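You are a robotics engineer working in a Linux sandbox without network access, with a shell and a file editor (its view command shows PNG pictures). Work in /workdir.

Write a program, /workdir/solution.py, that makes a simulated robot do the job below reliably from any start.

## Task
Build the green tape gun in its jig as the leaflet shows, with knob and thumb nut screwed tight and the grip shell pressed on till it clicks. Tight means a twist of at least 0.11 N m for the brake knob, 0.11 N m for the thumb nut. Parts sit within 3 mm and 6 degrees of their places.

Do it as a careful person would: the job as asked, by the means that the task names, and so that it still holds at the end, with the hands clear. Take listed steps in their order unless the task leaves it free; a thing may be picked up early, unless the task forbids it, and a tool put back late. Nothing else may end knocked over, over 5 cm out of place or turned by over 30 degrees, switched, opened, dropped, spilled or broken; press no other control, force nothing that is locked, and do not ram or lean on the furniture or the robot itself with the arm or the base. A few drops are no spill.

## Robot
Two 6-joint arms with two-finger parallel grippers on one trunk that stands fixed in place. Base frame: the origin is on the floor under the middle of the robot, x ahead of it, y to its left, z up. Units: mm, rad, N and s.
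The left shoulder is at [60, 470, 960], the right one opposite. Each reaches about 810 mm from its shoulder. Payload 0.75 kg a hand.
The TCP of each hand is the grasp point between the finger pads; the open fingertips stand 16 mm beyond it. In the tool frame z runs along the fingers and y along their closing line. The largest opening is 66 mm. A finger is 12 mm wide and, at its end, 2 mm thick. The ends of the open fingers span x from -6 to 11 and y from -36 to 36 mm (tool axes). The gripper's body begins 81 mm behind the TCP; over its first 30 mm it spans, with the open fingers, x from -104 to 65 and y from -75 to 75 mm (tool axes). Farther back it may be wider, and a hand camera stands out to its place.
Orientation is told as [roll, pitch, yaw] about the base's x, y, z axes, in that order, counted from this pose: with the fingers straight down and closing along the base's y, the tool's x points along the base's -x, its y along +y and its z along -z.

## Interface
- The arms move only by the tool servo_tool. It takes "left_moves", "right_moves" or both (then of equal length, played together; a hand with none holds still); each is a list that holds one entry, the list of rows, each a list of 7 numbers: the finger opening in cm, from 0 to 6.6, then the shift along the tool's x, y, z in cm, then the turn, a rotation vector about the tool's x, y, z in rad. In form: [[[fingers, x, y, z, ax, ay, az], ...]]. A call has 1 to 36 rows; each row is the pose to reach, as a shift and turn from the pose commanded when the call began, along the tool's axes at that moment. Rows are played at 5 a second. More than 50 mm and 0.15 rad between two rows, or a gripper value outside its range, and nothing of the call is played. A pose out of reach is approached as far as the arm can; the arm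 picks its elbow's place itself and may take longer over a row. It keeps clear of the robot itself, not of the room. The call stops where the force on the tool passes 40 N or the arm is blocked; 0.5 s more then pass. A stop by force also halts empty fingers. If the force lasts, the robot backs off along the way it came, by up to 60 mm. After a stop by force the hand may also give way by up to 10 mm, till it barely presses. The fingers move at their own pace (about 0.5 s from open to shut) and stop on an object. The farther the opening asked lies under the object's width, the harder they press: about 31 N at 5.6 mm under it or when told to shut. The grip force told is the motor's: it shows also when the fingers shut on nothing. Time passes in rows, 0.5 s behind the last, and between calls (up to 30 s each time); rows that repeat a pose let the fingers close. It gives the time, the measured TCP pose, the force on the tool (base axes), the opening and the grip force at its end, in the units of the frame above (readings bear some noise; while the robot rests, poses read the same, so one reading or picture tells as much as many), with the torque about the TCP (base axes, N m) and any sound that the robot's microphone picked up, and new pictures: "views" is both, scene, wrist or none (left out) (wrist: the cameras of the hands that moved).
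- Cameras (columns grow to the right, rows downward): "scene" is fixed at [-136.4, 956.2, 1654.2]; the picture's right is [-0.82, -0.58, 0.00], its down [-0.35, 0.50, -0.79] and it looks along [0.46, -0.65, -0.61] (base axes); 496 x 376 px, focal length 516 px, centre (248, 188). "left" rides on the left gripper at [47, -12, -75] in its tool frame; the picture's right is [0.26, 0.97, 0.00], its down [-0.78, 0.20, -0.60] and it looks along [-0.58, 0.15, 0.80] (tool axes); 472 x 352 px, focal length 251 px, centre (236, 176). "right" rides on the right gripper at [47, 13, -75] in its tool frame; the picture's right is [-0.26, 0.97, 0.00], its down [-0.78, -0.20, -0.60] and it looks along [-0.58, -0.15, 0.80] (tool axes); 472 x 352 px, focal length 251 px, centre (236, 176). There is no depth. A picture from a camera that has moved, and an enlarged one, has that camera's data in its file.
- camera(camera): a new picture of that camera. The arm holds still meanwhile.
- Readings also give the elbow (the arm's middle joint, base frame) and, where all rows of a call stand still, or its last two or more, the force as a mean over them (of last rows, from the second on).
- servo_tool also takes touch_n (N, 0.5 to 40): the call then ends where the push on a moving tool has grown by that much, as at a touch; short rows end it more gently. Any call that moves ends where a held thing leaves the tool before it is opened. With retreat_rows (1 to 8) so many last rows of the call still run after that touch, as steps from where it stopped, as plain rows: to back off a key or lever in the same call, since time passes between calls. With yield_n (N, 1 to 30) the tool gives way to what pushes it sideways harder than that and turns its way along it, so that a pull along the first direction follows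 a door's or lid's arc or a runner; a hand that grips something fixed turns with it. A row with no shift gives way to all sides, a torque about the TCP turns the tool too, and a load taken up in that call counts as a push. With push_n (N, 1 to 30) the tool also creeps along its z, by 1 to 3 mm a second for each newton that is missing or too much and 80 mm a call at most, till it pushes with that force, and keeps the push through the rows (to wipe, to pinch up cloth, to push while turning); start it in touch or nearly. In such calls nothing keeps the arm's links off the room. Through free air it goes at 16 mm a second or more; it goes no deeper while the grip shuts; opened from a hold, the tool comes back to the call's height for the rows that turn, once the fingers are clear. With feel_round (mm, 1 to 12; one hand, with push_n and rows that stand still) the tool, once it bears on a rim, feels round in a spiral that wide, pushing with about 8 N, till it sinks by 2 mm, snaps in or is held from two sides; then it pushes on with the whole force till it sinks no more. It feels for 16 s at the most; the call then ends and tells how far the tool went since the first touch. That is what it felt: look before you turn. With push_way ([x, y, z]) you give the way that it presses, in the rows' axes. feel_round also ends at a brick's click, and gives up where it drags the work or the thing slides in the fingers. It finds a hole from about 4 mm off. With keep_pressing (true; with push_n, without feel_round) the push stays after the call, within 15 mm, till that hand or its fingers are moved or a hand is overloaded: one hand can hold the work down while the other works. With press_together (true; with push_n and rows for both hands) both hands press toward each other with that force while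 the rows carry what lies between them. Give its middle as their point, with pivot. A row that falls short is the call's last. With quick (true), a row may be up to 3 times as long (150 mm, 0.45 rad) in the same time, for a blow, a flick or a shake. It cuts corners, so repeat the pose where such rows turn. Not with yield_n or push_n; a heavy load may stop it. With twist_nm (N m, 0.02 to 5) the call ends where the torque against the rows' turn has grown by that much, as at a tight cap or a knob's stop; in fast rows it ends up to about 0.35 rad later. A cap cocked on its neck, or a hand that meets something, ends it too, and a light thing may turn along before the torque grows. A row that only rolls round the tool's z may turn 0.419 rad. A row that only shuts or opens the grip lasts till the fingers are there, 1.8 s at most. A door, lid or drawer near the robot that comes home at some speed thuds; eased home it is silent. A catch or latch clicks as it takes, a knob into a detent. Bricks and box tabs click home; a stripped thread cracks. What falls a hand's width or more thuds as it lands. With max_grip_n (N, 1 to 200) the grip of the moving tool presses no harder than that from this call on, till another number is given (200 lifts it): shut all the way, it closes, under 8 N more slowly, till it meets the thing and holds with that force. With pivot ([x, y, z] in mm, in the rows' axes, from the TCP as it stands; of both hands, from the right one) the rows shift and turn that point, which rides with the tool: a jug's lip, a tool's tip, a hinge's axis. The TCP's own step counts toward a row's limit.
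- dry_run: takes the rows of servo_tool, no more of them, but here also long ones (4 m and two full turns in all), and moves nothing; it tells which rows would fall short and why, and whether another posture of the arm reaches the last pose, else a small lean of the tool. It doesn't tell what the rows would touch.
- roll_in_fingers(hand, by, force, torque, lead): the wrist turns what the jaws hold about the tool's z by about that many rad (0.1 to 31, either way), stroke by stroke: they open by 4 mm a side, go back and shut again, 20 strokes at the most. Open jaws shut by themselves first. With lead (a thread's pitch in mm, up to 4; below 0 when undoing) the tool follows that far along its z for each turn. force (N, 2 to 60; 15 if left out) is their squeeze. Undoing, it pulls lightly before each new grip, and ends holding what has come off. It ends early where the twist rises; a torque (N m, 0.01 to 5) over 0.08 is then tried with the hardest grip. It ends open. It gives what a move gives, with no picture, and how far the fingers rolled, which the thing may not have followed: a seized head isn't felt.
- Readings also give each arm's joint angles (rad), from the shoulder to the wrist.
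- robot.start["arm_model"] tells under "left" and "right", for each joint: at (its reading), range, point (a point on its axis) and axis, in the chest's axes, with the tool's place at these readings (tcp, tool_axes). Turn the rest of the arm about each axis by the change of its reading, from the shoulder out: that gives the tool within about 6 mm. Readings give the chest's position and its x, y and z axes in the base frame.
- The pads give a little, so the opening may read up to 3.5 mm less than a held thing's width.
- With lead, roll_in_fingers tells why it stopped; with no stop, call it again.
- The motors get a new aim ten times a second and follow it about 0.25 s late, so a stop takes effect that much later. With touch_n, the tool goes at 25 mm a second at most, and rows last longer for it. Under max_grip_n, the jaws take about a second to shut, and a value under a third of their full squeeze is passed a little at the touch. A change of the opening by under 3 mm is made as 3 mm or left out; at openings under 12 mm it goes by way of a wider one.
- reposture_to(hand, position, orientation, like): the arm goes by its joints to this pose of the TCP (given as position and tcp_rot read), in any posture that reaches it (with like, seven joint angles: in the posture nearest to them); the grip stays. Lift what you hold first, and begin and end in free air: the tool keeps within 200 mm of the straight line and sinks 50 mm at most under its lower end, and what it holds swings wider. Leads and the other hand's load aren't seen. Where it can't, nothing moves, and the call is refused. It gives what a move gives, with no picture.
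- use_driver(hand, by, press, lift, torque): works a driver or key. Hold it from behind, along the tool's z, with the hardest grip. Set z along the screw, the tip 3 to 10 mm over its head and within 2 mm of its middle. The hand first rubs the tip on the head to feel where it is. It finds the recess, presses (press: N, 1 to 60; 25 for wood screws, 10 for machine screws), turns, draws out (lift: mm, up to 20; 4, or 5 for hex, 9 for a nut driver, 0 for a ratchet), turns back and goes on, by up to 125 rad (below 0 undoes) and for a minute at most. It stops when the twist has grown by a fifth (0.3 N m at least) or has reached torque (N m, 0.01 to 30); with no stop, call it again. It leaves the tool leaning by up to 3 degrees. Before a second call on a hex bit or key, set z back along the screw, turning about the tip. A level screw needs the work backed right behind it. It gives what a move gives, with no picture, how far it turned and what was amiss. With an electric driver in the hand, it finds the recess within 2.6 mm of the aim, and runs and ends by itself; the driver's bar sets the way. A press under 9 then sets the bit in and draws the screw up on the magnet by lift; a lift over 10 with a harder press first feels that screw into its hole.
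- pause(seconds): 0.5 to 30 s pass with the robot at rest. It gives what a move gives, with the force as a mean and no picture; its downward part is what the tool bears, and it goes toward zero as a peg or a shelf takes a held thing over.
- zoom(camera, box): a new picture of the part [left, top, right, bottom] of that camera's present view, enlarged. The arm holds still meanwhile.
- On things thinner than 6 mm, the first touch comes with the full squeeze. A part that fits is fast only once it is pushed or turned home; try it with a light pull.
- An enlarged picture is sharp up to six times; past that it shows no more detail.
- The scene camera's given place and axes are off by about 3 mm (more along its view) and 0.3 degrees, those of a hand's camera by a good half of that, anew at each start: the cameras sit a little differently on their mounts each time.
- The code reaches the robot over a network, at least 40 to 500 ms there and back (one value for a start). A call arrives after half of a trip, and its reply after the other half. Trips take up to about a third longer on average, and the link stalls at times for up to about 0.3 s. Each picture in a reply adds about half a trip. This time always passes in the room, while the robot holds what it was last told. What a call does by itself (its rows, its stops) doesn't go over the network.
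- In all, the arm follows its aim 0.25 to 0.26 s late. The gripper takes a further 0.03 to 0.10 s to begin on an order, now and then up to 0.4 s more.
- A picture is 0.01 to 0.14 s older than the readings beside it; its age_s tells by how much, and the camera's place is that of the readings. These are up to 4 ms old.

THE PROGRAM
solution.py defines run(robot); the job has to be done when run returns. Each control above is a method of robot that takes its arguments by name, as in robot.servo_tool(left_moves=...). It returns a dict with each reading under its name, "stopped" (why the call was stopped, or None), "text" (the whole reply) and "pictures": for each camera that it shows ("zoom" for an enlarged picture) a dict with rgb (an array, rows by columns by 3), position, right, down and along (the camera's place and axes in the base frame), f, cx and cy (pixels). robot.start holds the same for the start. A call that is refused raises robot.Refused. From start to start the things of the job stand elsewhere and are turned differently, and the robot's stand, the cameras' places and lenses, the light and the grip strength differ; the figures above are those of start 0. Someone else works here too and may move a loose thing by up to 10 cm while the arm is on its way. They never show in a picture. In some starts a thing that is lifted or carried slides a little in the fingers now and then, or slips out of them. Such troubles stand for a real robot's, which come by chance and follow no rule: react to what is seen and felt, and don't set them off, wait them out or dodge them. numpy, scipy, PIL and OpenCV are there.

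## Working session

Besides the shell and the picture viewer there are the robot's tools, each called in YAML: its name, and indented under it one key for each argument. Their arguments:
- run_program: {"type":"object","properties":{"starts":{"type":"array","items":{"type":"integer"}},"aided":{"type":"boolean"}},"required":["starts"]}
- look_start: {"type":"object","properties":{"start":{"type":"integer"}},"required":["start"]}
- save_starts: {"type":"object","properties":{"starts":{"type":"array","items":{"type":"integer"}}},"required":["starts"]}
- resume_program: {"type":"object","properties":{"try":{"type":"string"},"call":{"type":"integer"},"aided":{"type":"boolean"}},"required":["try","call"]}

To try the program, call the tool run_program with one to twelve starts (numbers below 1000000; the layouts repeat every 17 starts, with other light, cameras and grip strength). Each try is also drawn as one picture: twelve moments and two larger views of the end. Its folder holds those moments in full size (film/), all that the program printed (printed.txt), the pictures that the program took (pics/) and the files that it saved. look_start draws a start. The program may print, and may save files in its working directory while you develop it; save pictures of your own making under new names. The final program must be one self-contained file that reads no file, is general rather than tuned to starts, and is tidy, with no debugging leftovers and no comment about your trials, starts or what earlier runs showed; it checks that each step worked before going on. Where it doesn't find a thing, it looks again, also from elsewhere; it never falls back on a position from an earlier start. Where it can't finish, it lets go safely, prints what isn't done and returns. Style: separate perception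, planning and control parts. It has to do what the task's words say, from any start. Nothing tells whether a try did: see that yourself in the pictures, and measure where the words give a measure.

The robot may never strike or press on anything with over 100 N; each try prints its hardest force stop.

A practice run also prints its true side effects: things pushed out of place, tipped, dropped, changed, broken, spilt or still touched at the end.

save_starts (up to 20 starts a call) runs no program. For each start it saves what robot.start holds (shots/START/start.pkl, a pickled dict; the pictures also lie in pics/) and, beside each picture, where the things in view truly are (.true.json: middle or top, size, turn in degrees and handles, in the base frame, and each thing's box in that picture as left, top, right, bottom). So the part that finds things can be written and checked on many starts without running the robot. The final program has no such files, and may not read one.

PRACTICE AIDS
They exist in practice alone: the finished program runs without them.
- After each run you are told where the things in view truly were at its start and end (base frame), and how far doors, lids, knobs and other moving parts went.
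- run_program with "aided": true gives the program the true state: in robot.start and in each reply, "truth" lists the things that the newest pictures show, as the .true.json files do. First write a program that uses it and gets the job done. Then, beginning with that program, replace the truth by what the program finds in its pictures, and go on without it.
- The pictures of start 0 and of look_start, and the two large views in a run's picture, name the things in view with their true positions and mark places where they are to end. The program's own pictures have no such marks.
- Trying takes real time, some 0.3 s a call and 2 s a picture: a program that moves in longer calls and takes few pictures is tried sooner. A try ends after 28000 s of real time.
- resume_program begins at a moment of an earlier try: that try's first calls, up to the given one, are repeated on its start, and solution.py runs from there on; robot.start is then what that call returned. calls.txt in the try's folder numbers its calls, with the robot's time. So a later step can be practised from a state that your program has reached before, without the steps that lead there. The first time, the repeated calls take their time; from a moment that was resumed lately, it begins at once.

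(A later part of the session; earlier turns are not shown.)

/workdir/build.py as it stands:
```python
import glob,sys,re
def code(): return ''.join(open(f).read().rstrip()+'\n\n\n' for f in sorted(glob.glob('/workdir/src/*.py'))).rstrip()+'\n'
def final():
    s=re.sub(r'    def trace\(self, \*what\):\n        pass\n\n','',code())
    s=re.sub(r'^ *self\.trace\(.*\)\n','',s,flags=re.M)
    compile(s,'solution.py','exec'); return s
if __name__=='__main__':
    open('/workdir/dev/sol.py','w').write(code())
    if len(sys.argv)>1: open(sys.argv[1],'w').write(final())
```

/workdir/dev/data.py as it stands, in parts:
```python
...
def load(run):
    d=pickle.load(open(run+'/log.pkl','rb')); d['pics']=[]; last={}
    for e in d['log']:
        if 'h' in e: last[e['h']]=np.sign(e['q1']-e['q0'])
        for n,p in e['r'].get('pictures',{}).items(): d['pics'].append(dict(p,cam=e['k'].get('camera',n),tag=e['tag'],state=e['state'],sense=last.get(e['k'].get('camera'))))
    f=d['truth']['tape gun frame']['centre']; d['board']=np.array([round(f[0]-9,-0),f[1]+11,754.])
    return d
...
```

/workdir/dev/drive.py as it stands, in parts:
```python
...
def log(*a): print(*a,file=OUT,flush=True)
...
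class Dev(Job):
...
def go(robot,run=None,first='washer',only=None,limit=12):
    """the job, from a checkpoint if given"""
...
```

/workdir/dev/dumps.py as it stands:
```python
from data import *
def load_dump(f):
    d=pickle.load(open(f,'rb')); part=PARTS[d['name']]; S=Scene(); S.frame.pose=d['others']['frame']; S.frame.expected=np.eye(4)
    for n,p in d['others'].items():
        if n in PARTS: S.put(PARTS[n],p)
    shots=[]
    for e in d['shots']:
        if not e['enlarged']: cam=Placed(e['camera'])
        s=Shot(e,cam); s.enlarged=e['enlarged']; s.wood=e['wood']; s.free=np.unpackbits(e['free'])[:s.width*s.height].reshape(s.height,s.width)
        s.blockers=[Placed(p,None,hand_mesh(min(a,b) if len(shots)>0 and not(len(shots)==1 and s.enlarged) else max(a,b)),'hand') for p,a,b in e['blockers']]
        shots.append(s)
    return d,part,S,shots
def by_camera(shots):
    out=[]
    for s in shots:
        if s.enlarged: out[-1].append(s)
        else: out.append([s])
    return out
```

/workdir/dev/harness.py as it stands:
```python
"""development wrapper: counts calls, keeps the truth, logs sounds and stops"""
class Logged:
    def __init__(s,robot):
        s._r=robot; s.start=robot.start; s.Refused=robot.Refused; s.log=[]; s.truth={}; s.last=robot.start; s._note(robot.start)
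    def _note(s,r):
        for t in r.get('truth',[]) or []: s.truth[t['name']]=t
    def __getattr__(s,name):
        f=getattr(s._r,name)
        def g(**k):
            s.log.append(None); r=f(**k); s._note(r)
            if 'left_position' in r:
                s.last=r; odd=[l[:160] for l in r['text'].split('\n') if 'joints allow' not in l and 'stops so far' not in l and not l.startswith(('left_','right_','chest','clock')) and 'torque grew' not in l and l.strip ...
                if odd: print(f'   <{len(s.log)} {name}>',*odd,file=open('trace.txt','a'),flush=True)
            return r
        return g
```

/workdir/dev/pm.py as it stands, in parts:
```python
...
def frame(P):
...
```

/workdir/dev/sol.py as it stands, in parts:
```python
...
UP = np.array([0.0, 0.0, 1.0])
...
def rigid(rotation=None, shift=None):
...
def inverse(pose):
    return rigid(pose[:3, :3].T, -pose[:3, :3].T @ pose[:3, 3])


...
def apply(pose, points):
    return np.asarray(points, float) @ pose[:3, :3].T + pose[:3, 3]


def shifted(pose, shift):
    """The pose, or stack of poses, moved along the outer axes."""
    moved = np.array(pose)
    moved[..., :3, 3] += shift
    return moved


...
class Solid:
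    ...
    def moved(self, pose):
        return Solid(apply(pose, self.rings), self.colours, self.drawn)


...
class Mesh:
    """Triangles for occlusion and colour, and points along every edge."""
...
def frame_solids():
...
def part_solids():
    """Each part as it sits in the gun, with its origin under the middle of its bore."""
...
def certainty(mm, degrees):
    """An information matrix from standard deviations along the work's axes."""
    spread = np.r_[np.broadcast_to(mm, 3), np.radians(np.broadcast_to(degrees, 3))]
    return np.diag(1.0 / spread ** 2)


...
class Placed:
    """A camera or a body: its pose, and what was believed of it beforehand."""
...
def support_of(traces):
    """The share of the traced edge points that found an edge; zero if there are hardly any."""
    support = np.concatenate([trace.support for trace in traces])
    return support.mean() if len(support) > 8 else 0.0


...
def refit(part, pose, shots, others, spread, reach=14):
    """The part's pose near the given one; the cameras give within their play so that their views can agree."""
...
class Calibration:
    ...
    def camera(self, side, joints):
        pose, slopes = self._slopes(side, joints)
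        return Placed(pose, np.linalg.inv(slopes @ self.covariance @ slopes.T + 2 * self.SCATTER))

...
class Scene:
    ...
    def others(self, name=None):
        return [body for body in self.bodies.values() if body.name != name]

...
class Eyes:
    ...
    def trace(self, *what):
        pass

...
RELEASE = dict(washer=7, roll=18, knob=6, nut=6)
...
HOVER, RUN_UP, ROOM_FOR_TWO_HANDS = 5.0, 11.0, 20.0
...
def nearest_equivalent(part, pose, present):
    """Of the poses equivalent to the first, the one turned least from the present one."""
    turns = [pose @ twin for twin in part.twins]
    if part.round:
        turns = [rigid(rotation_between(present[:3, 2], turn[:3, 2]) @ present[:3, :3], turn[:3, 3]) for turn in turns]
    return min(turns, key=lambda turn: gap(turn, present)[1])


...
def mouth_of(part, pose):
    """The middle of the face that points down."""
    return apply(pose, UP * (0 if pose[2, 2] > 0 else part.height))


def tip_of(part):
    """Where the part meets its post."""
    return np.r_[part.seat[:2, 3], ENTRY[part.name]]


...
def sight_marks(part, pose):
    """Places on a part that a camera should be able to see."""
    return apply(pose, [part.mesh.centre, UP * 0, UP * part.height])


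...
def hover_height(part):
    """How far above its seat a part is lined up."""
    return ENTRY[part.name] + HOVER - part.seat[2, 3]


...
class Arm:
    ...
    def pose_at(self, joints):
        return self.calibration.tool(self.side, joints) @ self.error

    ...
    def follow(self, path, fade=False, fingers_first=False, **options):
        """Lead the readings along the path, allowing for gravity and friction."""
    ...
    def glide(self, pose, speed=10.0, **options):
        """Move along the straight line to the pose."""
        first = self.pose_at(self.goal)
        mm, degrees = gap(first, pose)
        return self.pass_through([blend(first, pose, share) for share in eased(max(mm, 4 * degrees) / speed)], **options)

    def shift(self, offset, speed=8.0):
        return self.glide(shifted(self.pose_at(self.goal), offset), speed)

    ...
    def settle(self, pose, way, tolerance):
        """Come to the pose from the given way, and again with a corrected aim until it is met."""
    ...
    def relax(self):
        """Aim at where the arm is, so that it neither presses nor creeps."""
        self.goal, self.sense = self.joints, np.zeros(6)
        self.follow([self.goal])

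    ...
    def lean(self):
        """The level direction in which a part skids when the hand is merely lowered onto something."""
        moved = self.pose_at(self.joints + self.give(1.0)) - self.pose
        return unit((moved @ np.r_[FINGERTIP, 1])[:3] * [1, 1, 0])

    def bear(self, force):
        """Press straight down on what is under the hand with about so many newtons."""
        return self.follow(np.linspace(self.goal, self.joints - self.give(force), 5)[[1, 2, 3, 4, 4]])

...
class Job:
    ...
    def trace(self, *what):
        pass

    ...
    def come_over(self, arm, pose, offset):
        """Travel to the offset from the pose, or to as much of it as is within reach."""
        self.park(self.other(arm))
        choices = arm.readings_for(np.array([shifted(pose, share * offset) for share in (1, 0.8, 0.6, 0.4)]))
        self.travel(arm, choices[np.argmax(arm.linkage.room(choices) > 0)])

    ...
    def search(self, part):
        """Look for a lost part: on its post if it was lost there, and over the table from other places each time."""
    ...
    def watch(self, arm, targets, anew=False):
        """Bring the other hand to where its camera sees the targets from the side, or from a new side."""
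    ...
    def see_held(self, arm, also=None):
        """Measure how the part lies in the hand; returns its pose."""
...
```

```bash
cd /workdir && cp -r src dev/src_bak6 && cd dev && cat > s1.py <<'E'
"""relative accuracy of part against post, on dumps in which the part is on its post"""
from dumps import *
import sys
SOL=part_solids(); ORDER=list(PARTS)
def grown(name,keep):
    return Mesh(frame_solids()+[s.moved(PARTS[n].seat) for n in ORDER[:ORDER.index(name)] if n in keep for s in SOL[n]])
cache={}
def redo(f,keep,joint):
    d,part,S,shots=load_dump(f)
    key=(part.name,keep)
    if key not in cache: cache[key]=grown(part.name,keep)
    S.frame.mesh=cache[key]
    for n in keep:
        if ORDER.index(n)<ORDER.index(part.name): S.bodies.pop(n,None)
    body=Placed(d['pose'],None,part.mesh,part.name); hands=[s.blockers for s in shots]
    for s in shots: s.blockers=s.blockers+[body]
    sup=[]
    for g in by_camera(shots):
        g[0].camera.prior=certainty(2.5,.7)
        fit(g[:1],S.fixed,S.others(part.name),8); sup.append(support_of(fit(g,S.fixed,S.others(part.name),4)))
    if joint: fit(shots,S.fixed,S.others(part.name),3)
    for g in by_camera(shots):
        c=g[0].camera; doubt=c.spread if c.spread is not None else np.linalg.inv(c.prior); c.play,c.prior=np.linalg.inv(doubt+np.linalg.inv(certainty(.25,.02))),None
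    for s,h in zip(shots,hands): s.blockers=h
    m=refit(part,d['pose'],shots,S.others(part.name),certainty(2.5,6))
    return off(part,m.pose,S.frame.pose),sup,S.frame.pose
def off(part,pose,frame):
    seat=nearest_equivalent(part,frame@part.seat,pose); return mouth_of(part,pose)-mouth_of(part,seat)
if __name__=='__main__':
    names=sys.argv[1].split(','); res={}
    for f in sorted(glob.glob('/workdir/runs/02[678]_*/v*.pkl')):
        g=glob.glob(f[:-4]+'a_held_*')
        if not g or g[0].split('_')[-1][:-4] not in names or 'start51' in f: continue
        d=pickle.load(open(f,'rb')); part=PARTS[d['name']]
        o=off(part,d['pose'],d['others']['frame'])
        if not(np.hypot(*o[:2])<4 and mouth_of(part,d['pose'])[2]<ENTRY[part.name]-2): continue
        K=('hub','knob','guide','rubber','cheek','nut')
        r=[redo(f,(),False),redo(f,(),True),redo(f,K,True)]
        print(f[14:-4],part.name,len(d['shots']),o[:2],*[x[0][:2] for x in r],np.round(r[0][1],2).tolist(),np.round(r[2][1],2).tolist(),flush=True)
        res.setdefault(part.name,[]).append([o[:2]]+[x[0][:2] for x in r])
    for n,v in res.items(): v=np.array(v); print(n,len(v),'rms',np.sqrt((v**2).sum(2).mean(0)).round(2).tolist(),'mean',v.mean(0).round(2).tolist())
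E
export OMP_NUM_THREADS=1; (python3 s1.py knob,nut > /tmp/o1 2>&1 &  python3 s1.py shell,cheek > /tmp/o2 2>&1; wait); cat /tmp/o1 /tmp/o2
```

```text
026_start52/v021 knob 4 [ 0.6 -0.4] [ 0.5 -0.2] [ 0.5 -0. ] [ 0.5 -0.4] [0.82, 0.84] [0.79, 0.73]
026_start52/v056 nut 4 [0.3 0.4] [0.3 0.4] [0.3 0.3] [0.6 0.4] [0.8, 0.82] [0.79, 0.77]
026_start56/v056 nut 4 [ 0.1 -0.4] [ 0.  -0.5] [-0.3 -1. ] [-0.4 -0.8] [0.8, 0.81] [0.78, 0.77]
026_start59/v021 knob 4 [ 1.3 -0.5] [ 1.2 -0.5] [ 1.3 -0.6] [ 0.2 -0.7] [0.73, 0.81] [0.7, 0.68]
026_start59/v062 nut 4 [0.7 0.3] [ 0.8 -0.4] [0.8 0.2] [-0.3 -0.5] [0.69, 0.77] [0.68, 0.75]
026_start61/v022 knob 4 [-0.4 -0.1] [-0.4 -0.1] [-0.5  0. ] [0.1 0.1] [0.79, 0.83] [0.71, 0.77]
027_start58/v023 knob 4 [0.1 0.1] [0.1 0.1] [0.1 0.2] [ 0.8 -0.5] [0.81, 0.82] [0.77, 0.77]
027_start58/v057 nut 4 [0.5 0.4] [0.5 0.6] [0.4 0.3] [0.4 0.3] [0.82, 0.81] [0.75, 0.75]
027_start62/v020 knob 4 [ 0.4 -0.3] [ 0.3 -0.5] [-0.2 -0.2] [-0.3  0.4] [0.79, 0.78] [0.74, 0.71]
027_start62/v060 nut 4 [ 0.4 -0.4] [ 0.5 -0.6] [ 0.4 -0.1] [ 0.2 -0.2] [0.78, 0.75] [0.74, 0.75]
027_start64/v025 knob 4 [-0.2 -0.2] [-0.2 -0.3] [-0.2 -0.1] [ 0.1 -0.5] [0.82, 0.82] [0.74, 0.79]
027_start64/v057 nut 4 [ 0.3 -0.4] [ 0.4 -0.5] [ 0.4 -0.5] [0.3 0.1] [0.81, 0.83] [0.79, 0.78]
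027_start78/v020 knob 4 [-0.2 -0.2] [-0.1 -0.4] [-0.2 -0.2] [-0.4  0.1] [0.82, 0.8] [0.74, 0.75]
027_start78/v055 nut 4 [-0.1 -0.4] [-0.  -0.3] [-0. -0.] [ 0.  -0.1] [0.82, 0.76] [0.79, 0.77]
028_start63/v022 knob 4 [-0.6 -0.1] [-0.6 -0.3] [-0.6 -0.4] [-0.5  0.1] [0.8, 0.8] [0.73, 0.78]
028_start65/v022 knob 4 [-0.5  0.6] [-0.3  0.3] [-0.3  0.3] [-0.6 -0.2] [0.75, 0.81] [0.67, 0.77]
028_start65/v061 nut 4 [ 0.1 -0.2] [ 0.1 -0.3] [0.2 0.2] [0.2 0.3] [0.79, 0.72] [0.76, 0.75]
028_start66/v022 knob 4 [-0.8 -0.3] [-1.  -0.3] [-0.8 -0.3] [-0.  -0.6] [0.77, 0.81] [0.7, 0.76]
028_start66/v061 nut 4 [0.2 0.3] [0.2 0.4] [0.1 0. ] [0.2 0.1] [0.78, 0.83] [0.75, 0.78]
knob 10 rms [0.68, 0.68, 0.65, 0.59] mean [[-0.02, -0.14], [-0.04, -0.23], [-0.07, -0.14], [-0.02, -0.24]]
nut 9 rms [0.52, 0.6, 0.57, 0.52] mean [[0.28, -0.06], [0.31, -0.13], [0.27, -0.06], [0.15, -0.05]]
026_start52/v048 cheek 3 [-0.6 -0.3] [-0.6 -0.1] [-0.6 -0.4] [-0.4 -0.1] [0.83, 0.79] [0.82, 0.79]
026_start52/v077 shell 3 [-0.5  0.5] [-0.5  0.7] [-0.4  0.5] [-0.8  0.6] [0.85, 0.78] [0.82, 0.73]
026_start56/v050 cheek 3 [-0.2 -0.1] [-0.2 -0.1] [-0.1 -0.1] [-0.1  0. ] [0.81, 0.75] [0.78, 0.75]
026_start56/v068 shell 3 [-0.7 -0.3] [-0.6 -0.3] [-0.7 -0.2] [-0.6 -0.1] [0.81, 0.79] [0.79, 0.77]
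026_start59/v057 cheek 3 [0.6 1. ] [0.5 1. ] [0.6 1. ] [0.5 0.9] [0.77, 0.75] [0.75, 0.74]
026_start59/v068 shell 4 [-1.5  0. ] [-1.9  0.8] [-1.8 -0.1] [-0.  -0.4] [0.75, 0.69] [0.74, 0.67]
026_start61/v050 cheek 3 [-0.1 -0.2] [ 0.2 -0.1] [ 0.1 -0.3] [-0.1 -0.4] [0.8, 0.75] [0.77, 0.75]
027_start58/v051 cheek 4 [-0.3 -0.4] [-0.4 -0.5] [-0.3 -0.6] [-0.4 -0.4] [0.82, 0.76] [0.78, 0.76]
027_start58/v073 shell 3 [ 0.2 -0.5] [-0.  -0.3] [ 0.1 -0. ] [-0.1  0.2] [0.83, 0.68] [0.8, 0.66]
027_start62/v054 cheek 3 [0.8 0.3] [0.7 0.2] [0.6 0. ] [ 0.6 -0.1] [0.8, 0.71] [0.81, 0.72]
027_start62/v070 shell 3 [ 0. -0.] [-0. -0.] [0.1 0.1] [0.3 0.2] [0.8, 0.73] [0.83, 0.68]
027_start64/v051 cheek 4 [0.2 0.1] [0.2 0.1] [-0.  0.] [-0.1  0.2] [0.83, 0.79] [0.81, 0.78]
027_start64/v064 shell 3 [0.5 0. ] [0.5 0. ] [0.5 0.2] [0.5 0.2] [0.81, 0.73] [0.81, 0.71]
027_start78/v050 cheek 3 [-0.5  1. ] [-0.4  1.1] [-0.5  0.8] [-0.6  0.6] [0.83, 0.8] [0.82, 0.79]
027_start78/v065 shell 3 [-0.5 -0. ] [-0.5 -0.1] [-0.  -0.2] [ 0.2 -0.2] [0.82, 0.78] [0.83, 0.75]
028_start63/v048 cheek 4 [-0.6  0.1] [-0.5  0.1] [-0.5  0.1] [-0.7  0.2] [0.75, 0.76] [0.73, 0.75]
028_start63/v059 shell 3 [-0.2 -0.1] [-0.  -0.2] [-0.2 -0.1] [-0.2 -0.2] [0.81, 0.72] [0.78, 0.73]
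028_start65/v055 cheek 4 [ 0.4 -0.5] [ 0.4 -0.5] [ 0.2 -0.9] [ 0.4 -0.4] [0.74, 0.73] [0.76, 0.72]
028_start65/v095 shell 3 [0.7 1.1] [0.5 1.2] [0.5 1.1] [ 0.6 -0.1] [0.68, 0.68] [0.66, 0.74]
028_start66/v055 cheek 4 [1.3 1.3] [1.3 1.3] [1.4 1.2] [1.  1.3] [0.76, 0.73] [0.74, 0.73]
028_start66/v068 shell 3 [-0.7 -0.2] [-0.9 -0.1] [-0.8 -0.1] [-0.8  0. ] [0.83, 0.74] [0.83, 0.7]
cheek 11 rms [0.86, 0.87, 0.87, 0.75] mean [[0.09, 0.21], [0.12, 0.23], [0.06, 0.09], [0.01, 0.17]]
shell 10 rms [0.79, 0.92, 0.82, 0.58] mean [[-0.28, 0.06], [-0.34, 0.18], [-0.29, 0.1], [-0.1, 0.01]]
```

```bash
cd /workdir/dev && cat > /tmp/a.py <<'E'
import sys; sys.path.insert(0,'/workdir/dev')
from s1 import *
K=('hub','knob','guide','rubber','cheek','nut')
for n in range(18,31):
    f=f'/workdir/runs/028_start51/v{n:03d}.pkl'
    d=pickle.load(open(f,'rb')); part=PARTS['knob']
    r=[redo(f,(),True),redo(f,K,True)]
    print(n,d['truth'][0],'old',off(part,d['pose'],d['others']['frame']),apply(d['others']['frame'],[45.6,75.5,78])[:2],*[(x[0].round(1).tolist(),apply(x[2],[45.6,75.5,78])[:2].round(1).tolist(),np.round(x[1],2).tolist()) for x in r])
E
OMP_NUM_THREADS=1 python3 /tmp/a.py
```

```text
18 [45, 73, 86] old [-0.4 -1.4  9.8] [45.5 75.5] ([-0.6, -1.2, 9.7], [45.6, 75.3], [0.76, 0.81]) ([-0.9, -0.9, 9.8], [45.9, 75.2], [0.71, 0.79])
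19 [46, 75, 86] old [ 1.1 -0.1  9.5] [45.3 75.5] ([1.0, 0.0, 9.6], [45.4, 75.5], [0.77, 0.82]) ([0.5, 0.4, 9.5], [45.8, 75.2], [0.71, 0.78])
20 [54, 75, 85] old [7.1 0.9 9.3] [46.1 75.4] ([5.0, 1.2, 9.3], [46.1, 75.0], [0.7, 0.7]) ([6.5, -0.0, 7.9], [45.9, 76.2], [0.49, 0.56])
21 [46, 76, 89] old [ 0.2 -0.2 12.3] [45.7 76.8] ([-0.7, 1.1, 13.0], [44.9, 76.7], [0.75, 0.7]) ([-0.6, -1.4, 10.9], [45.6, 76.9], [0.64, 0.59])
22 [46, 77, 89] old [-3.2  1.8 13.5] [46.3 76.5] ([-3.3, 3.3, 14.0], [46.4, 76.4], [0.72, 0.69]) ([-2.8, -0.6, 11.1], [46.3, 76.6], [0.63, 0.58])
23 [47, 76, 90] old [-0.6  2.2 14.1] [47.  75.5] ([-1.1, 2.5, 13.9], [47.5, 75.0], [0.75, 0.7]) ([-1.0, 0.5, 11.8], [47.2, 75.4], [0.6, 0.58])
24 [50, 76, 85] old [1.1 2.4 9. ] [47.1 75.1] ([1.7, 1.8, 8.8], [47.2, 75.0], [0.75, 0.72]) ([1.4, 1.3, 8.8], [46.7, 75.8], [0.54, 0.57])
25 [45, 76, 88] old [-0.1 -1.6 11.9] [44.6 78.4] ([-0.8, -1.9, 11.7], [45.9, 78.3], [0.87, 0.72]) ([-0.6, -3.9, 12.1], [45.0, 78.6], [0.57, 0.66])
26 [46, 78, 85] old [ 1.3 -0.3  8.6] [45.  78.4] ([-1.7, 0.5, 8.8], [46.3, 76.0], [0.87, 0.71]) ([1.4, -1.8, 7.7], [44.3, 77.5], [0.56, 0.65])
27 [57, 83, 87] old [ 9.4  5.6 11.4] [45.6 76.3] ([8.5, 4.8, 10.5], [45.4, 76.5], [0.74, 0.61]) ([9.4, 4.2, 10.3], [45.0, 76.7], [0.48, 0.57])
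28 [46, 76, 89] old [ 2.6 -2.1 12.4] [43.8 76.3] ([2.0, -2.6, 11.6], [44.1, 75.6], [0.6, 0.56]) ([1.8, -1.9, 11.7], [44.7, 75.8], [0.51, 0.52])
29 [43, 76, 92] old [-2.8  0.7 15.9] [46.5 75.4] ([-3.3, 2.2, 16.1], [46.1, 74.7], [0.61, 0.6]) ([-3.0, 0.7, 15.2], [46.7, 74.9], [0.51, 0.53])
30 [47, 72, 87] old [ 4.4 -2.2 10.3] [43.1 76.9] ([3.4, -1.6, 10.0], [44.0, 76.1], [0.59, 0.54]) ([2.0, -2.4, 9.2], [45.9, 76.2], [0.5, 0.51])
```

```bash
cd /workdir && cat > solution.py <<'E'
def run(robot):
    for cam in ('right','scene'):
        r=robot.camera(camera=cam)
        for t in r.get('truth',[]):
            if any(k in t['name'] for k in ('frame','hub','knob','board')): print(cam,t['name'],t['centre'],t['yaw'],t['tilt'])
E
```

```text
(no output)
```

resume_program:
  try: "028_start51"
  call: 202
  aided: true

```text
start 51: the program crashed; ended at 365 s after 1 calls; force stops 0; side effects: gun knob is still touched; picture: runs/029_start51/film.png
truly, at the start (base frame, mm): felt washer middle [430.0, 275.0, 765.0], turned -90.0 degrees; tape hub middle [415.0, 429.0, 784.0], turned 94.0 degrees; red tape roll middle [557.0, 386.0, 778.0], turned -114.0 degrees; rubber roller middle [445.0, -60.0, 780.0], turned -90.0 degrees; guide roller middle [662.0, -123.0, 747.0], turned -94.0 degrees; tape wiper middle [574.0, -175.0, 762.0], turned -103.0 degrees; cheek plate middle [530.0, -155.0, 765.0], turned -91.0 degrees; brake knob middle [545.0, 266.0, 762.0], turned -7.0 degrees; thumb nut middle [448.0, -240.0, 760.0], turned -6.0 degrees; grip shell middle [603.0, -262.0, 759.0], turned -112.0 degrees; tape gun frame middle [514.0, 89.0, 793.0], turned -90.0 degrees; tape gun board middle [505.0, 100.0, 757.0], turned -90.0 degrees;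 orange tape gun middle [802.0, -266.0, 782.0], turned 5.0 degrees
truly, at the end (base frame, mm): felt washer middle [551.0, 176.0, 762.0], turned -100.0 degrees; tape hub middle [555.0, 175.0, 795.0], turned 33.0 degrees; red tape roll middle [555.0, 175.0, 791.0], turned -116.0 degrees; rubber roller middle [445.0, -60.0, 780.0], turned -90.0 degrees; brake knob middle [559.0, 175.0, 839.0], turned 25.0 degrees; grip shell middle [603.0, -263.0, 759.0], turned -112.0 degrees; tape gun frame middle [518.0, 89.0, 799.0], turned -91.0 degrees; tape gun board middle [505.0, 100.0, 757.0], turned -90.0 degrees; tape gun leaflet middle [793.0, 100.0, 873.0], turned -91.0 degrees; orange tape gun middle [802.0, -266.0, 782.0], turned 5.0 degrees; orange gun tape guide middle [843.0, -262.0, 786.0], turned to -0.2 degrees (shut 0.0, open 38.0); orange gun brake knob middle [772.0, -359.0, 823.0], turned to 0.0 degrees (shut 0.0, open 180.0); orange gun roller middle [864.0, -287.0, 782.0], turned to -0.0 degrees (shut 0.0, open 360.0); empty tape core middle [771.0, -359.0, 783.0], turned 155.0 degrees; orange gun hub middle [772.0, -359.0, 777.0], turned to -0.0 degrees (shut 0.0, open 360.0)
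truly, parts that move: orange gun brake knob turns from 0 (shut) to 180 (open) degrees: 0 at the start, 0 to 0 on the way, 0 at the end; orange gun hub turns from 0 (shut) to 360 (open) degrees: -0 at the start, -0 to -0 on the way, -0 at the end; orange gun tape guide turns from 0 (shut) to 38 (open) degrees: -0.2 at the start, -0.2 to -0.2 on the way, -0.2 at the end; orange gun roller turns from 0 (shut) to 360 (open) degrees: -0 at the start, -0 to -0 on the way, -0 at the end
right tape hub [555.0, 175.0, 795.0] 33.0 6
right brake knob [559.0, 175.0, 839.0] 25.0 6
right tape gun frame [518.0, 89.0, 799.0] -91.0 6
right tape gun board [505.0, 100.0, 757.0] -90.0 0
Traceback (most recent call last):
  File "solution.py", line 5, in run
    if any(k in t['name'] for k in ('frame','hub','knob','board')): print(cam,t['name'],t['centre'],t['yaw'],t['tilt'])
                                                                                                    ~^^^^^^^
KeyError: 'yaw'
```

resume_program:
  try: "028_start51"
  call: 213
  aided: true

```text
start 51: the program ran to its end; ended at 388 s after 2 calls; force stops 0; side effects: gun knob is still touched; picture: runs/030_start51/film.png
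truly, at the start (base frame, mm): felt washer middle [430.0, 275.0, 765.0], turned -90.0 degrees; tape hub middle [415.0, 429.0, 784.0], turned 94.0 degrees; red tape roll middle [557.0, 386.0, 778.0], turned -114.0 degrees; rubber roller middle [445.0, -60.0, 780.0], turned -90.0 degrees; guide roller middle [662.0, -123.0, 747.0], turned -94.0 degrees; tape wiper middle [574.0, -175.0, 762.0], turned -103.0 degrees; cheek plate middle [530.0, -155.0, 765.0], turned -91.0 degrees; brake knob middle [545.0, 266.0, 762.0], turned -7.0 degrees; thumb nut middle [448.0, -240.0, 760.0], turned -6.0 degrees; grip shell middle [603.0, -262.0, 759.0], turned -112.0 degrees; tape gun frame middle [514.0, 89.0, 793.0], turned -90.0 degrees; tape gun board middle [505.0, 100.0, 757.0], turned -90.0 degrees; orange tape gun middle [802.0, -266.0, 782.0], turned 5.0 degrees
truly, at the end (base frame, mm): tape hub middle [552.0, 176.0, 794.0], turned 34.0 degrees; red tape roll middle [552.0, 175.0, 790.0], turned -115.0 degrees; rubber roller middle [445.0, -60.0, 780.0], turned -90.0 degrees; brake knob middle [551.0, 176.0, 843.0], turned 38.0 degrees; grip shell middle [603.0, -263.0, 759.0], turned -112.0 degrees; tape gun frame middle [516.0, 90.0, 797.0], turned -90.0 degrees; tape gun board middle [505.0, 100.0, 757.0], turned -90.0 degrees; tape gun leaflet middle [793.0, 100.0, 873.0], turned -91.0 degrees; first clear tape length middle [817.0, 527.0, 776.0], turned to -0.0 degrees (shut 0.0, open 140.0)
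truly, parts that move: orange gun tape guide turns from 0 (shut) to 38 (open) degrees: -0.2 at the start, -0.2 to -0.2 on the way, -0.2 at the end; orange gun brake knob turns from 0 (shut) to 180 (open) degrees: 0 at the start, 0 to 0 on the way, 0 at the end; orange gun roller turns from 0 (shut) to 360 (open) degrees: -0 at the start, -0 to -0 on the way, -0 at the end; orange gun hub turns from 0 (shut) to 360 (open) degrees: -0 at the start, -0 to -0 on the way, -0 at the end; first clear tape length turns from 0 (shut) to 140 (open) degrees: -0 at the start, -0 to -0 on the way, -0 at the end
right tape hub [552.0, 176.0, 794.0] 34.0 4
right brake knob [551.0, 176.0, 843.0] 38.0 2
right tape gun frame [516.0, 90.0, 797.0] -90.0 4
right tape gun board [505.0, 100.0, 757.0] -90.0 0
scene tape hub [552.0, 176.0, 794.0] 34.0 4
scene brake knob [551.0, 176.0, 843.0] 38.0 2
scene tape gun frame [516.0, 90.0, 797.0] -90.0 4
scene tape gun board [505.0, 100.0, 757.0] -90.0 0
```

```bash
cd /workdir && python3 build.py >/dev/null && cat > dev/x1.py <<'E'
from drive import *
def wrist_steps(arm,point,offsets):
    q=arm.goal; local=np.r_[apply(inverse(arm.pose_at(q)),point),1]
    P=arm.pose_at(q+np.r_[np.zeros((1,6)),1e-3*np.eye(6)])@local
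    J=((P[1:]-P[0])[:,:2]/1e-3).T*[1,0,0,1,1,1]
    return q+offsets[:,:2]@np.linalg.pinv(J).T, (P[1:]-P[0])[:,2]/1e-3
def seat(s,arm,option):
    part=arm.part
    release,hover,planned=RELEASE.get(part.name,0),hover_height(part),option.pose@arm.held
    slant=rigid(nearest_equivalent(part,part.seat,planned)[:3,:3].T@planned[:3,:3])
    s.come_over(arm,shifted(option.pose,UP*(hover-release)),UP*18)
    arm.glide(shifted(option.pose,UP*(hover-release)),6)
    s.watch(arm,sight_marks(part,shifted(part.seat,UP*hover)))
    off=np.array([0,8.,0])
    log('hand z',arm.pose[:3,2]*100,'lean',arm.lean())
    for mode in ('arm','wrist'):
        for _ in range(2):
            pose=s.see_held(arm,tip_of(part)); seat=shifted(nearest_equivalent(part,s.scene.seat(part),pose)@slant,off)
            arm.settle(shifted(seat,UP*hover)@inverse(arm.held),UP,.8)
        arm.glide(shifted(seat,UP*(hover-HOVER-6.5))@inverse(arm.held),4)
        def state():
            r=mouth_of(part,arm.pose@arm.held); f=arm.force.copy(); q=arm.joints
            return r,mouth_of(part,s.see_held(arm,tip_of(part))),f
        r,v,f=state(); log('X landed',mode,'read',r-mouth_of(part,seat),'seen',v-mouth_of(part,seat),f)
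        arm.bear(4); r,v1,f=state(); log('X bear','read',r-v,'seen',v1-v,f); v=v1
        for d in ([3,0,0],[-6,0,0],[6,0,0],[-3,0,0],[0,3,0],[0,-6,0],[0,6,0],[0,-3,0]):
            d=np.array(d,float)
            if mode=='arm': arm.shift(d,1.0)
            else:
                path,dz=wrist_steps(arm,v,np.outer([.25,.5,.75,1,1],d)); log('X dz',(path[-1]-arm.goal)@dz); arm.follow(path)
            r,v1,f=state(); log('X',mode,d,'read',r-v,'seen',v1-v,f); v=v1
        arm.relax(); arm.shift(UP*12)
    raise KeyboardInterrupt
Dev.seat=seat
E
cat > solution.py <<'E'
import sys; sys.path.insert(0,'/workdir/dev')
from x1 import *
def run(robot):
    go(robot,*(('028_start51','knob') if robot.start['clock']<1000 else ('028_start65','shell')),limit=20)
E
grep "checkpoint" runs/028_start65/trace.txt | tail -2
```

```text
== checkpoint nut call 534 cpu 160 ([555.0, 50.0], -90.0)
== checkpoint shell call 637 cpu 175 ([556.0, 49.0], -90.0)
```

resume_program:
  try: "028_start51"
  call: 159
  aided: true

```text
start 51: the program ran to its end; ended at 428 s after 157 calls; force stops 0; side effects: gun knob is still touched; picture: runs/031_start51/film.png
truly, at the start (base frame, mm): felt washer middle [430.0, 275.0, 765.0], turned -90.0 degrees; tape hub middle [415.0, 429.0, 784.0], turned 94.0 degrees; red tape roll middle [557.0, 386.0, 778.0], turned -114.0 degrees; rubber roller middle [445.0, -60.0, 780.0], turned -90.0 degrees; guide roller middle [662.0, -123.0, 747.0], turned -94.0 degrees; tape wiper middle [574.0, -175.0, 762.0], turned -103.0 degrees; cheek plate middle [530.0, -155.0, 765.0], turned -91.0 degrees; brake knob middle [545.0, 266.0, 762.0], turned -7.0 degrees; thumb nut middle [448.0, -240.0, 760.0], turned -6.0 degrees; grip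 shell middle [603.0, -262.0, 759.0], turned -112.0 degrees; tape gun frame middle [514.0, 89.0, 793.0], turned -90.0 degrees; tape gun board middle [505.0, 100.0, 757.0], turned -90.0 degrees; orange tape gun middle [802.0, -266.0, 782.0], turned 5.0 degrees
truly, at the end (base frame, mm): tape hub middle [550.0, 174.0, 791.0], turned 34.0 degrees; red tape roll middle [551.0, 174.0, 788.0], turned -115.0 degrees; guide roller middle [662.0, -123.0, 747.0], turned -94.0 degrees; brake knob middle [557.0, 181.0, 855.0], turned 26.0 degrees; grip shell middle [603.0, -263.0, 759.0], turned -112.0 degrees; tape gun frame middle [514.0, 88.0, 793.0], turned -90.0 degrees; tape gun board middle [505.0, 100.0, 757.0], turned -90.0 degrees; tape gun leaflet middle [793.0, 100.0, 873.0], turned -91.0 degrees
truly, parts that move: orange gun brake knob turns from 0 (shut) to 180 (open) degrees: 0 at the start, 0 to 0 on the way, 0 at the end; orange gun hub turns from 0 (shut) to 360 (open) degrees: -0 at the start, -0 to -0 on the way, -0 at the end; orange gun tape guide turns from 0 (shut) to 38 (open) degrees: -0.2 at the start, -0.2 to -0.2 on the way, -0.2 at the end
LEFT ['knob', 'guide', 'rubber', 'wiper', 'cheek', 'nut', 'shell'] calls 316 cpu 33
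```

```bash
cd /workdir && grep "^X\|^hand\|^!!\|<" runs/031_start51/trace.txt | grep -v "X dz"| cut -c1-150; grep "X dz" runs/031_start51/trace.txt | cut -c6-10 | tr '\n' ' '
```

```text
hand z [ 23.4 -11.5 -96.6] lean [ 0.9 -0.5  0. ]
X landed arm read [ 0.8 -1.   9.4] seen [ 0.8 -0.6  9.8] [-1.6  0.5  9.1]
X bear read [-0.2  0.3  0. ] seen [-0.3  0.1  0.3] [ 3.2 -3.1  4.5]
X arm [3. 0. 0.] read [ 2. -1. -0.] seen [ 1.9 -0.9 -0.1] [-5.1  2.3  5.3]
X arm [-6.  0.  0.] read [-4.6  2.6  0. ] seen [-4.7  2.7  0. ] [ 6.  -5.3  1.6]
X arm [6. 0. 0.] read [ 4.5 -2.1  0.1] seen [ 4.6 -2.2  0.1] [-4.8  2.3  3.3]
X arm [-3.  0.  0.] read [-1.7  1.1  0. ] seen [-1.9  1.   0. ] [ 6.5 -4.2  2. ]
X arm [0. 3. 0.] read [-0.4  0.2  0. ] seen [-0.4  0.4 -0. ] [ 5.5 -4.2  1.9]
X arm [ 0. -6.  0.] read [ 1.9 -0.4 -0.1] seen [ 1.9 -0.4  0. ] [-2.5  1.7  5.3]
X arm [0. 6. 0.] read [-2.4  0.9  0. ] seen [-2.2  1.2  0.1] [ 6.9 -4.2  1.8]
X arm [ 0. -3.  0.] read [ 1.1 -0.4  0.2] seen [ 1.  -0.2 -0.2] [-5.4  4.6  4.1]
X landed wrist read [ 2.6 -1.8  9.1] seen [ 1.8 -1.4 10.3] [-0.2  0.8 10.3]
X bear read [ 0.4 -0.5  0.3] seen [ 1.3 -0.3 -0.2] [-2.   0.4  3.7]
X wrist [3. 0. 0.] read [ 5.6 -0.6  0.3] seen [ 4.7 -0.9  0.5] [-0.2 -0.6  1.5]
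X wrist [-6.  0.  0.] read [-2.4  1.8 -0.6] seen [-2.1  1.7 -0.4] [ 4.1 -1.2  5.9]
X wrist [6. 0. 0.] read [ 1.1 -1.   0.3] seen [ 1.1 -1.1  0.4] [-4.8  3.1  4. ]
X wrist [-3.  0.  0.] read [ 1.  -0.4 -0.1] seen [ 1.  -0.1 -0.2] [ 3.  -2.   4.9]
X wrist [0. 3. 0.] read [-1.3  0.9  0.1] seen [-1.1  0.7 -0.2] [ 5.5 -3.7  7.6]
X wrist [ 0. -6.  0.] read [ 0.   0.1 -0.1] seen [-0.1 -0.9 -0. ] [0.1 0.4 5.8]
X wrist [0. 6. 0.] read [-0.5 -0.5 -0.2] seen [-1.   0.4 -0.1] [ 1.9 -2.   5. ]
X wrist [ 0. -3.  0.] read [-0.8  0.6  0.2] seen [-0.3 -0.1 -0.1] [-3.2  2.3  1.7]
!! LEFT ['knob', 'guide', 'rubber', 'wiper', 'cheek', 'nut', 'shell'] calls 316 cpu 33
0.675 -1.46 1.404 -0.71 -0.42 0.838 -0.83 0.415 
```

resume_program:
  try: "028_start65"
  call: 637
  aided: true

```text
start 65: the program ran to its end; ended at 1679 s after 159 calls; force stops 0; side effects: gun grip is still touched; picture: runs/032_start65/film.png
truly, at the start (base frame, mm): felt washer middle [480.0, 225.0, 765.0], turned -90.0 degrees; tape hub middle [408.0, 96.0, 781.0], turned -155.0 degrees; red tape roll middle [526.0, 396.0, 778.0], turned -57.0 degrees; rubber roller middle [495.0, -110.0, 780.0], turned -90.0 degrees; guide roller middle [535.0, -166.0, 780.0], turned 20.0 degrees; tape wiper middle [577.0, -321.0, 765.0], turned 11.0 degrees; cheek plate middle [580.0, -205.0, 765.0], turned -90.0 degrees; brake knob middle [661.0, 213.0, 762.0], turned -138.0 degrees; thumb nut middle [465.0, -297.0, 760.0], turned 81.0 degrees; grip shell middle [700.0, -288.0, 755.0], turned -102.0 degrees; tape gun board middle [555.0, 50.0, 757.0], turned -90.0 degrees; tape gun frame middle [564.0, 39.0, 793.0], turned -90.0 degrees
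truly, at the end (base frame, mm): tape hub middle [600.0, 125.0, 791.0], turned -55.0 degrees; red tape roll middle [600.0, 125.0, 788.0], turned -115.0 degrees; rubber roller middle [522.0, 75.0, 783.0], turned -109.0 degrees; guide roller middle [539.0, 44.0, 783.0], turned 78.0 degrees; tape wiper middle [497.0, 122.0, 783.0], turned -62.0 degrees; cheek plate middle [522.0, 75.0, 812.0], turned -62.0 degrees; brake knob middle [600.0, 125.0, 830.0], turned -121.0 degrees; thumb nut middle [522.0, 75.0, 822.0], turned 112.0 degrees; grip shell middle [596.0, -16.0, 801.0], turned -90.0 degrees; tape gun frame middle [564.0, 39.0, 793.0], turned -90.0 degrees; tape gun board middle [556.0, 49.0, 757.0], turned -90.0 degrees; tape gun leaflet middle [817.0, 95.0, 873.0], turned -87.0 degrees; orange tape gun middle [858.0, -306.0, 782.0], turned 2.0 degrees; orange gun tape guide middle [899.0, -303.0, 786.0], turned to -0.2 degrees (shut 0.0, open 38.0); empty tape core middle [822.0, -397.0, 783.0], turned 152.0 degrees; orange gun brake knob middle [823.0, -397.0, 823.0], turned to 0.0 degrees (shut 0.0, open 180.0)
truly, parts that move: first clear tape length turns from 0 (shut) to 140 (open) degrees: -0 at the start, -0 to -0 on the way, -0 at the end; orange gun brake knob turns from 0 (shut) to 180 (open) degrees: 0 at the start, 0 to 0 on the way, 0 at the end; orange gun hub turns from 0 (shut) to 360 (open) degrees: -0 at the start, -0 to -0 on the way, -0 at the end; orange gun tape guide turns from 0 (shut) to 38 (open) degrees: -0.2 at the start, -0.2 to -0.2 on the way, -0.2 at the end; orange gun roller turns from 0 (shut) to 360 (open) degrees: -0 at the start, -0 to -0 on the way, -0 at the end
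LEFT ['shell'] calls 796 cpu 86
```

```bash
cd /workdir && grep "^X\|^hand\|^!!\|<" runs/032_start65/trace.txt | grep -v "X dz"| cut -c1-150; grep "X dz" runs/032_start65/trace.txt | cut -c6-10 | tr '\n' ' '; grep "held" runs/031_start51/trace.txt | cut -c1-140 | sed -n '3,14p'
```

```text
   <639 servo_tool> right hand out of reach, approached as far as the arm can: row 9 (row 9: the arm can't take that pose from this posture; short by 
hand z [  1.2  77.3 -63.4] lean [0.8 0.6 0. ]
X landed arm read [1.1 1.  6.3] seen [1.4 1.  6.2] [-4.1 -2.5  5.1]
X bear read [ 0.2 -0.1  0.1] seen [ 0.3  0.  -0. ] [6.3 3.5 1.4]
X arm [3. 0. 0.] read [-0.1  0.1 -0.2] seen [-0.2  0.1 -0. ] [-6.4 -2.8  4.9]
X arm [-6.  0.  0.] read [-1.7 -1.3  0.3] seen [-1.2 -1.6 -0.3] [10.   4.1  0.8]
X arm [6. 0. 0.] read [ 0.7  1.7 -0. ] seen [-0.2  1.5  0.2] [-4.8 -2.5  6.3]
X arm [-3.  0.  0.] read [ 0.6 -0.6  0. ] seen [ 1.1  0.  -0.1] [6.5 2.  2.1]
X arm [0. 3. 0.] read [ 1.6  1.2 -0.1] seen [1.3 0.9 0.5] [3.3 0.1 8.9]
X arm [ 0. -6.  0.] read [-2.7 -2.9  0.1] seen [-2.4 -2.9 -0.7] [8.2 4.1 1.5]
X arm [0. 6. 0.] read [2.8 1.6 0.1] seen [2.3 1.5 0.5] [-1.7 -3.2  7.2]
X arm [ 0. -3.  0.] read [-1.7 -1.1 -0.3] seen [-0.8 -0.7 -0.4] [4.9 2.6 1.1]
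X landed wrist read [2.9 0.7 7. ] seen [2.9 1.1 6.6] [ 2.8 -0.4  7.1]
X bear read [ 0.2 -0.1  0.1] seen [0.4 0.  0. ] [-4.1 -0.4  3.2]
X wrist [3. 0. 0.] read [0.9 0.2 0. ] seen [0.7 0.  0. ] [2.7 1.1 3.7]
X wrist [-6.  0.  0.] read [-4.4 -2.1 -0.5] seen [-3.9 -2.3 -0.7] [0.1 0.6 3.7]
X wrist [6. 0. 0.] read [4.1 1.1 0.4] seen [4.  1.5 0.7] [-5.7 -2.   5. ]
X wrist [-3.  0.  0.] read [-0.7 -0.4  0.1] seen [-0.5 -0.4 -0.1] [-1.8 -0.4  4.1]
X wrist [0. 3. 0.] read [ 0.1  0.2 -0.3] seen [-0.1  0.1 -0. ] [-2.7 -2.6  3.6]
X wrist [ 0. -6.  0.] read [-2.8 -1.6 -0. ] seen [-3.  -2.1 -0.7] [-3.2  0.4  2.1]
X wrist [0. 6. 0.] read [3.4 1.7 0.3] seen [3.2 2.  0.8] [-1.9 -1.6  3.7]
X wrist [ 0. -3.  0.] read [-1.5 -0.6 -0.2] seen [-1.3 -0.4 -0.3] [-1.   1.3  3.1]
!! LEFT ['shell'] calls 796 cpu 86
0.819 -1.64 1.593 -0.82 0.856 -1.71 1.680 -0.85 [188 330s] held knob v19 sup 0.77 sc 5.8 [46.7 82.  93.3] tilt 0 ([46, 82, 93], 0, 25) n4 in [ 3.1 -0.1 11.4] w 28.9
[197 341s] held knob v20 sup 0.79 sc 5.7 [46.1 82.9 85.8] tilt 1 ([46, 81, 86], 1, 25) n4 in [ 3.1 -0.1 11.2] w 28.9
[202 344s] held knob v21 sup 0.80 sc 5.6 [45.7 82.9 86. ] tilt 1 ([46, 82, 86], 0, 26) n4 in [ 3.1 -0.1 11.5] w 28.9
[207 347s] held knob v22 sup 0.79 sc 5.8 [47.7 82.  85.9] tilt 1 ([48, 81, 86], 0, 25) n4 in [ 3.1 -0.1 11.5] w 28.9
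[212 350s] held knob v23 sup 0.79 sc 5.5 [43.  84.7 85.9] tilt 1 ([43, 84, 86], 1, 26) n4 in [ 3.1 -0.1 11.5] w 28.9
[217 353s] held knob v24 sup 0.80 sc 5.9 [47.6 82.4 86.1] tilt 1 ([47, 81, 86], 0, 25) n4 in [ 3.  -0.1 11.6] w 28.9
[222 356s] held knob v25 sup 0.80 sc 5.5 [45.7 83.4 86.1] tilt 1 ([46, 82, 86], 1, 25) n4 in [ 3.1 -0.1 11.5] w 28.9
[227 359s] held knob v26 sup 0.80 sc 5.9 [45.3 83.9 86. ] tilt 1 ([45, 83, 86], 1, 25) n4 in [ 3.1 -0.1 11.4] w 28.9
[232 362s] held knob v27 sup 0.80 sc 5.8 [47.2 83.4 86. ] tilt 1 ([47, 82, 86], 1, 26) n4 in [ 3.1 -0.1 11.4] w 28.9
[237 366s] held knob v28 sup 0.79 sc 5.3 [45.  84.6 86.1] tilt 1 ([45, 84, 86], 1, 25) n4 in [ 3.1 -0.1 11.4] w 28.9
[242 368s] held knob v29 sup 0.80 sc 5.6 [46.  84.4 85.9] tilt 1 ([46, 83, 86], 0, 26) n4 in [ 3.1 -0.1 11.5] w 28.9
[248 372s] held knob v30 sup 0.81 sc 6.0 [45.6 84.8 98.5] tilt 0 ([46, 84, 98], 0, 26) n4 in [ 3.1 -0.1 11.5] w 28.9
```

```bash
cd /workdir && cat > /tmp/a.py <<'E'
import glob,re,collections
S=collections.defaultdict(list)
for f in sorted(glob.glob('/workdir/runs/02[678]_*/trace.txt')):
    if 'start51' in f: continue
    L=open(f).read().split('\n'); i=0
    while i<len(L):
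        m=re.search(r'line up (\w+)',L[i])
        if m:
            part=m.group(1); j=i+1
            while j<len(L) and not re.search(r'lower|line up|!!',L[j]): j+=1
            if j<len(L) and 'lower' in L[j]:
                st=[];k=j
                while 'lower' in L[k]: st.append(L[k]); k+=1
                rest=' '.join(L[k:k+8]).split('checkpoint')[0].split('line up')[0]
                first=re.search(r'\[([^\]]*)\] \[[^\]]*\]$',st[0]).group(1)
                S[part].append(f"{len(st)}{'F' if 'went since' in rest else ''}{'X' if 'did not go' in rest else ''}")
                i=k
        i+=1
for p,v in S.items(): print(p,' '.join(v))
E
python3 /tmp/a.py; grep -h "lower" runs/02[678]_*/trace.txt | grep -v " 0 \[" | awk '{print $4,$5}' | sort | uniq -c | tr '\n' ';'
```

```text
washer 1 1 1 1 1 1 1 1 1 1 1
hub 1 1 1 1 1F 1 1 1 1 1 1
roll 1 1 1 1 1 1 1 1 1 1 1
knob 1F 1 1F 1 1 1F 1 2 2 1F 1F
guide 1 1 1 1 1 1 1 1 1 1 1
rubber 1 1 1 1 1 1 1 1 1 1 1F
wiper 1 2 1 1 1 1 1 1 1 1 1
cheek 1 1 1 1 1 1F 1 2 1 1 1
nut 1 1 1 1 1 1 1 1 1 1
shell 4F 4 1 1 1 2 1 1 4FX 4FX 4FX 4FX 4F 1
      2 cheek 3;     13 guide 3;      9 guide 6;     11 knob 3;      9 knob 6;      9 knob 9;      7 rubber 3;      3 rubber 6;      1 rubber 9;     10 shell 3;      9 shell 6;      9 shell 9;      9 washer 3;      5 washer 6;      1 washer 9;     13 wiper 3;      2 wiper 6;
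```

```bash
cd /workdir/dev && cat ed.py && python3 - <<'E'
from ed import *
C='../src/60_control.py'; J='../src/80_job.py'; S='../src/45_scene.py'; P='../src/50_planning.py'
print(open('ed.py').read()[:0])
E
grep -n "eyes.look\|\.look(" ../src/*.py; grep -n "FRAME_MESH" ../src/*.py
```

```text
def sub(path,old,new,count=1):
    s=open('/workdir/src/'+path).read()
    assert s.count(old)>=1 and (count==0 or s.count(old)==count),(path,old[:60],s.count(old))
    open('/workdir/src/'+path,'w').write(s.replace(old,new))
def between(path,start,end,new):
    s=open('/workdir/src/'+path).read(); i=s.index(start); j=s.index(end,i+1) if end else len(s)
    open('/workdir/src/'+path,'w').write(s[:i]+new+s[j:])

../src/80_job.py:157:        return [shot for arm in arms for shot in self.eyes.look(
../src/80_job.py:292:        shots = self.eyes.look(taker, apply(expected, part.mesh.centre), part.mesh.radius + 12, blockers)
../src/80_job.py:431:        self.eyes.look(arm, top_of(part), 40)
../src/25_models.py:109:FRAME_MESH = Mesh(frame_solids())
../src/45_scene.py:5:        self.frame = Placed(np.eye(4), certainty([0.6, 0.6, 0.05], [0.03, 0.03, 0.5]), FRAME_MESH, "frame")
```

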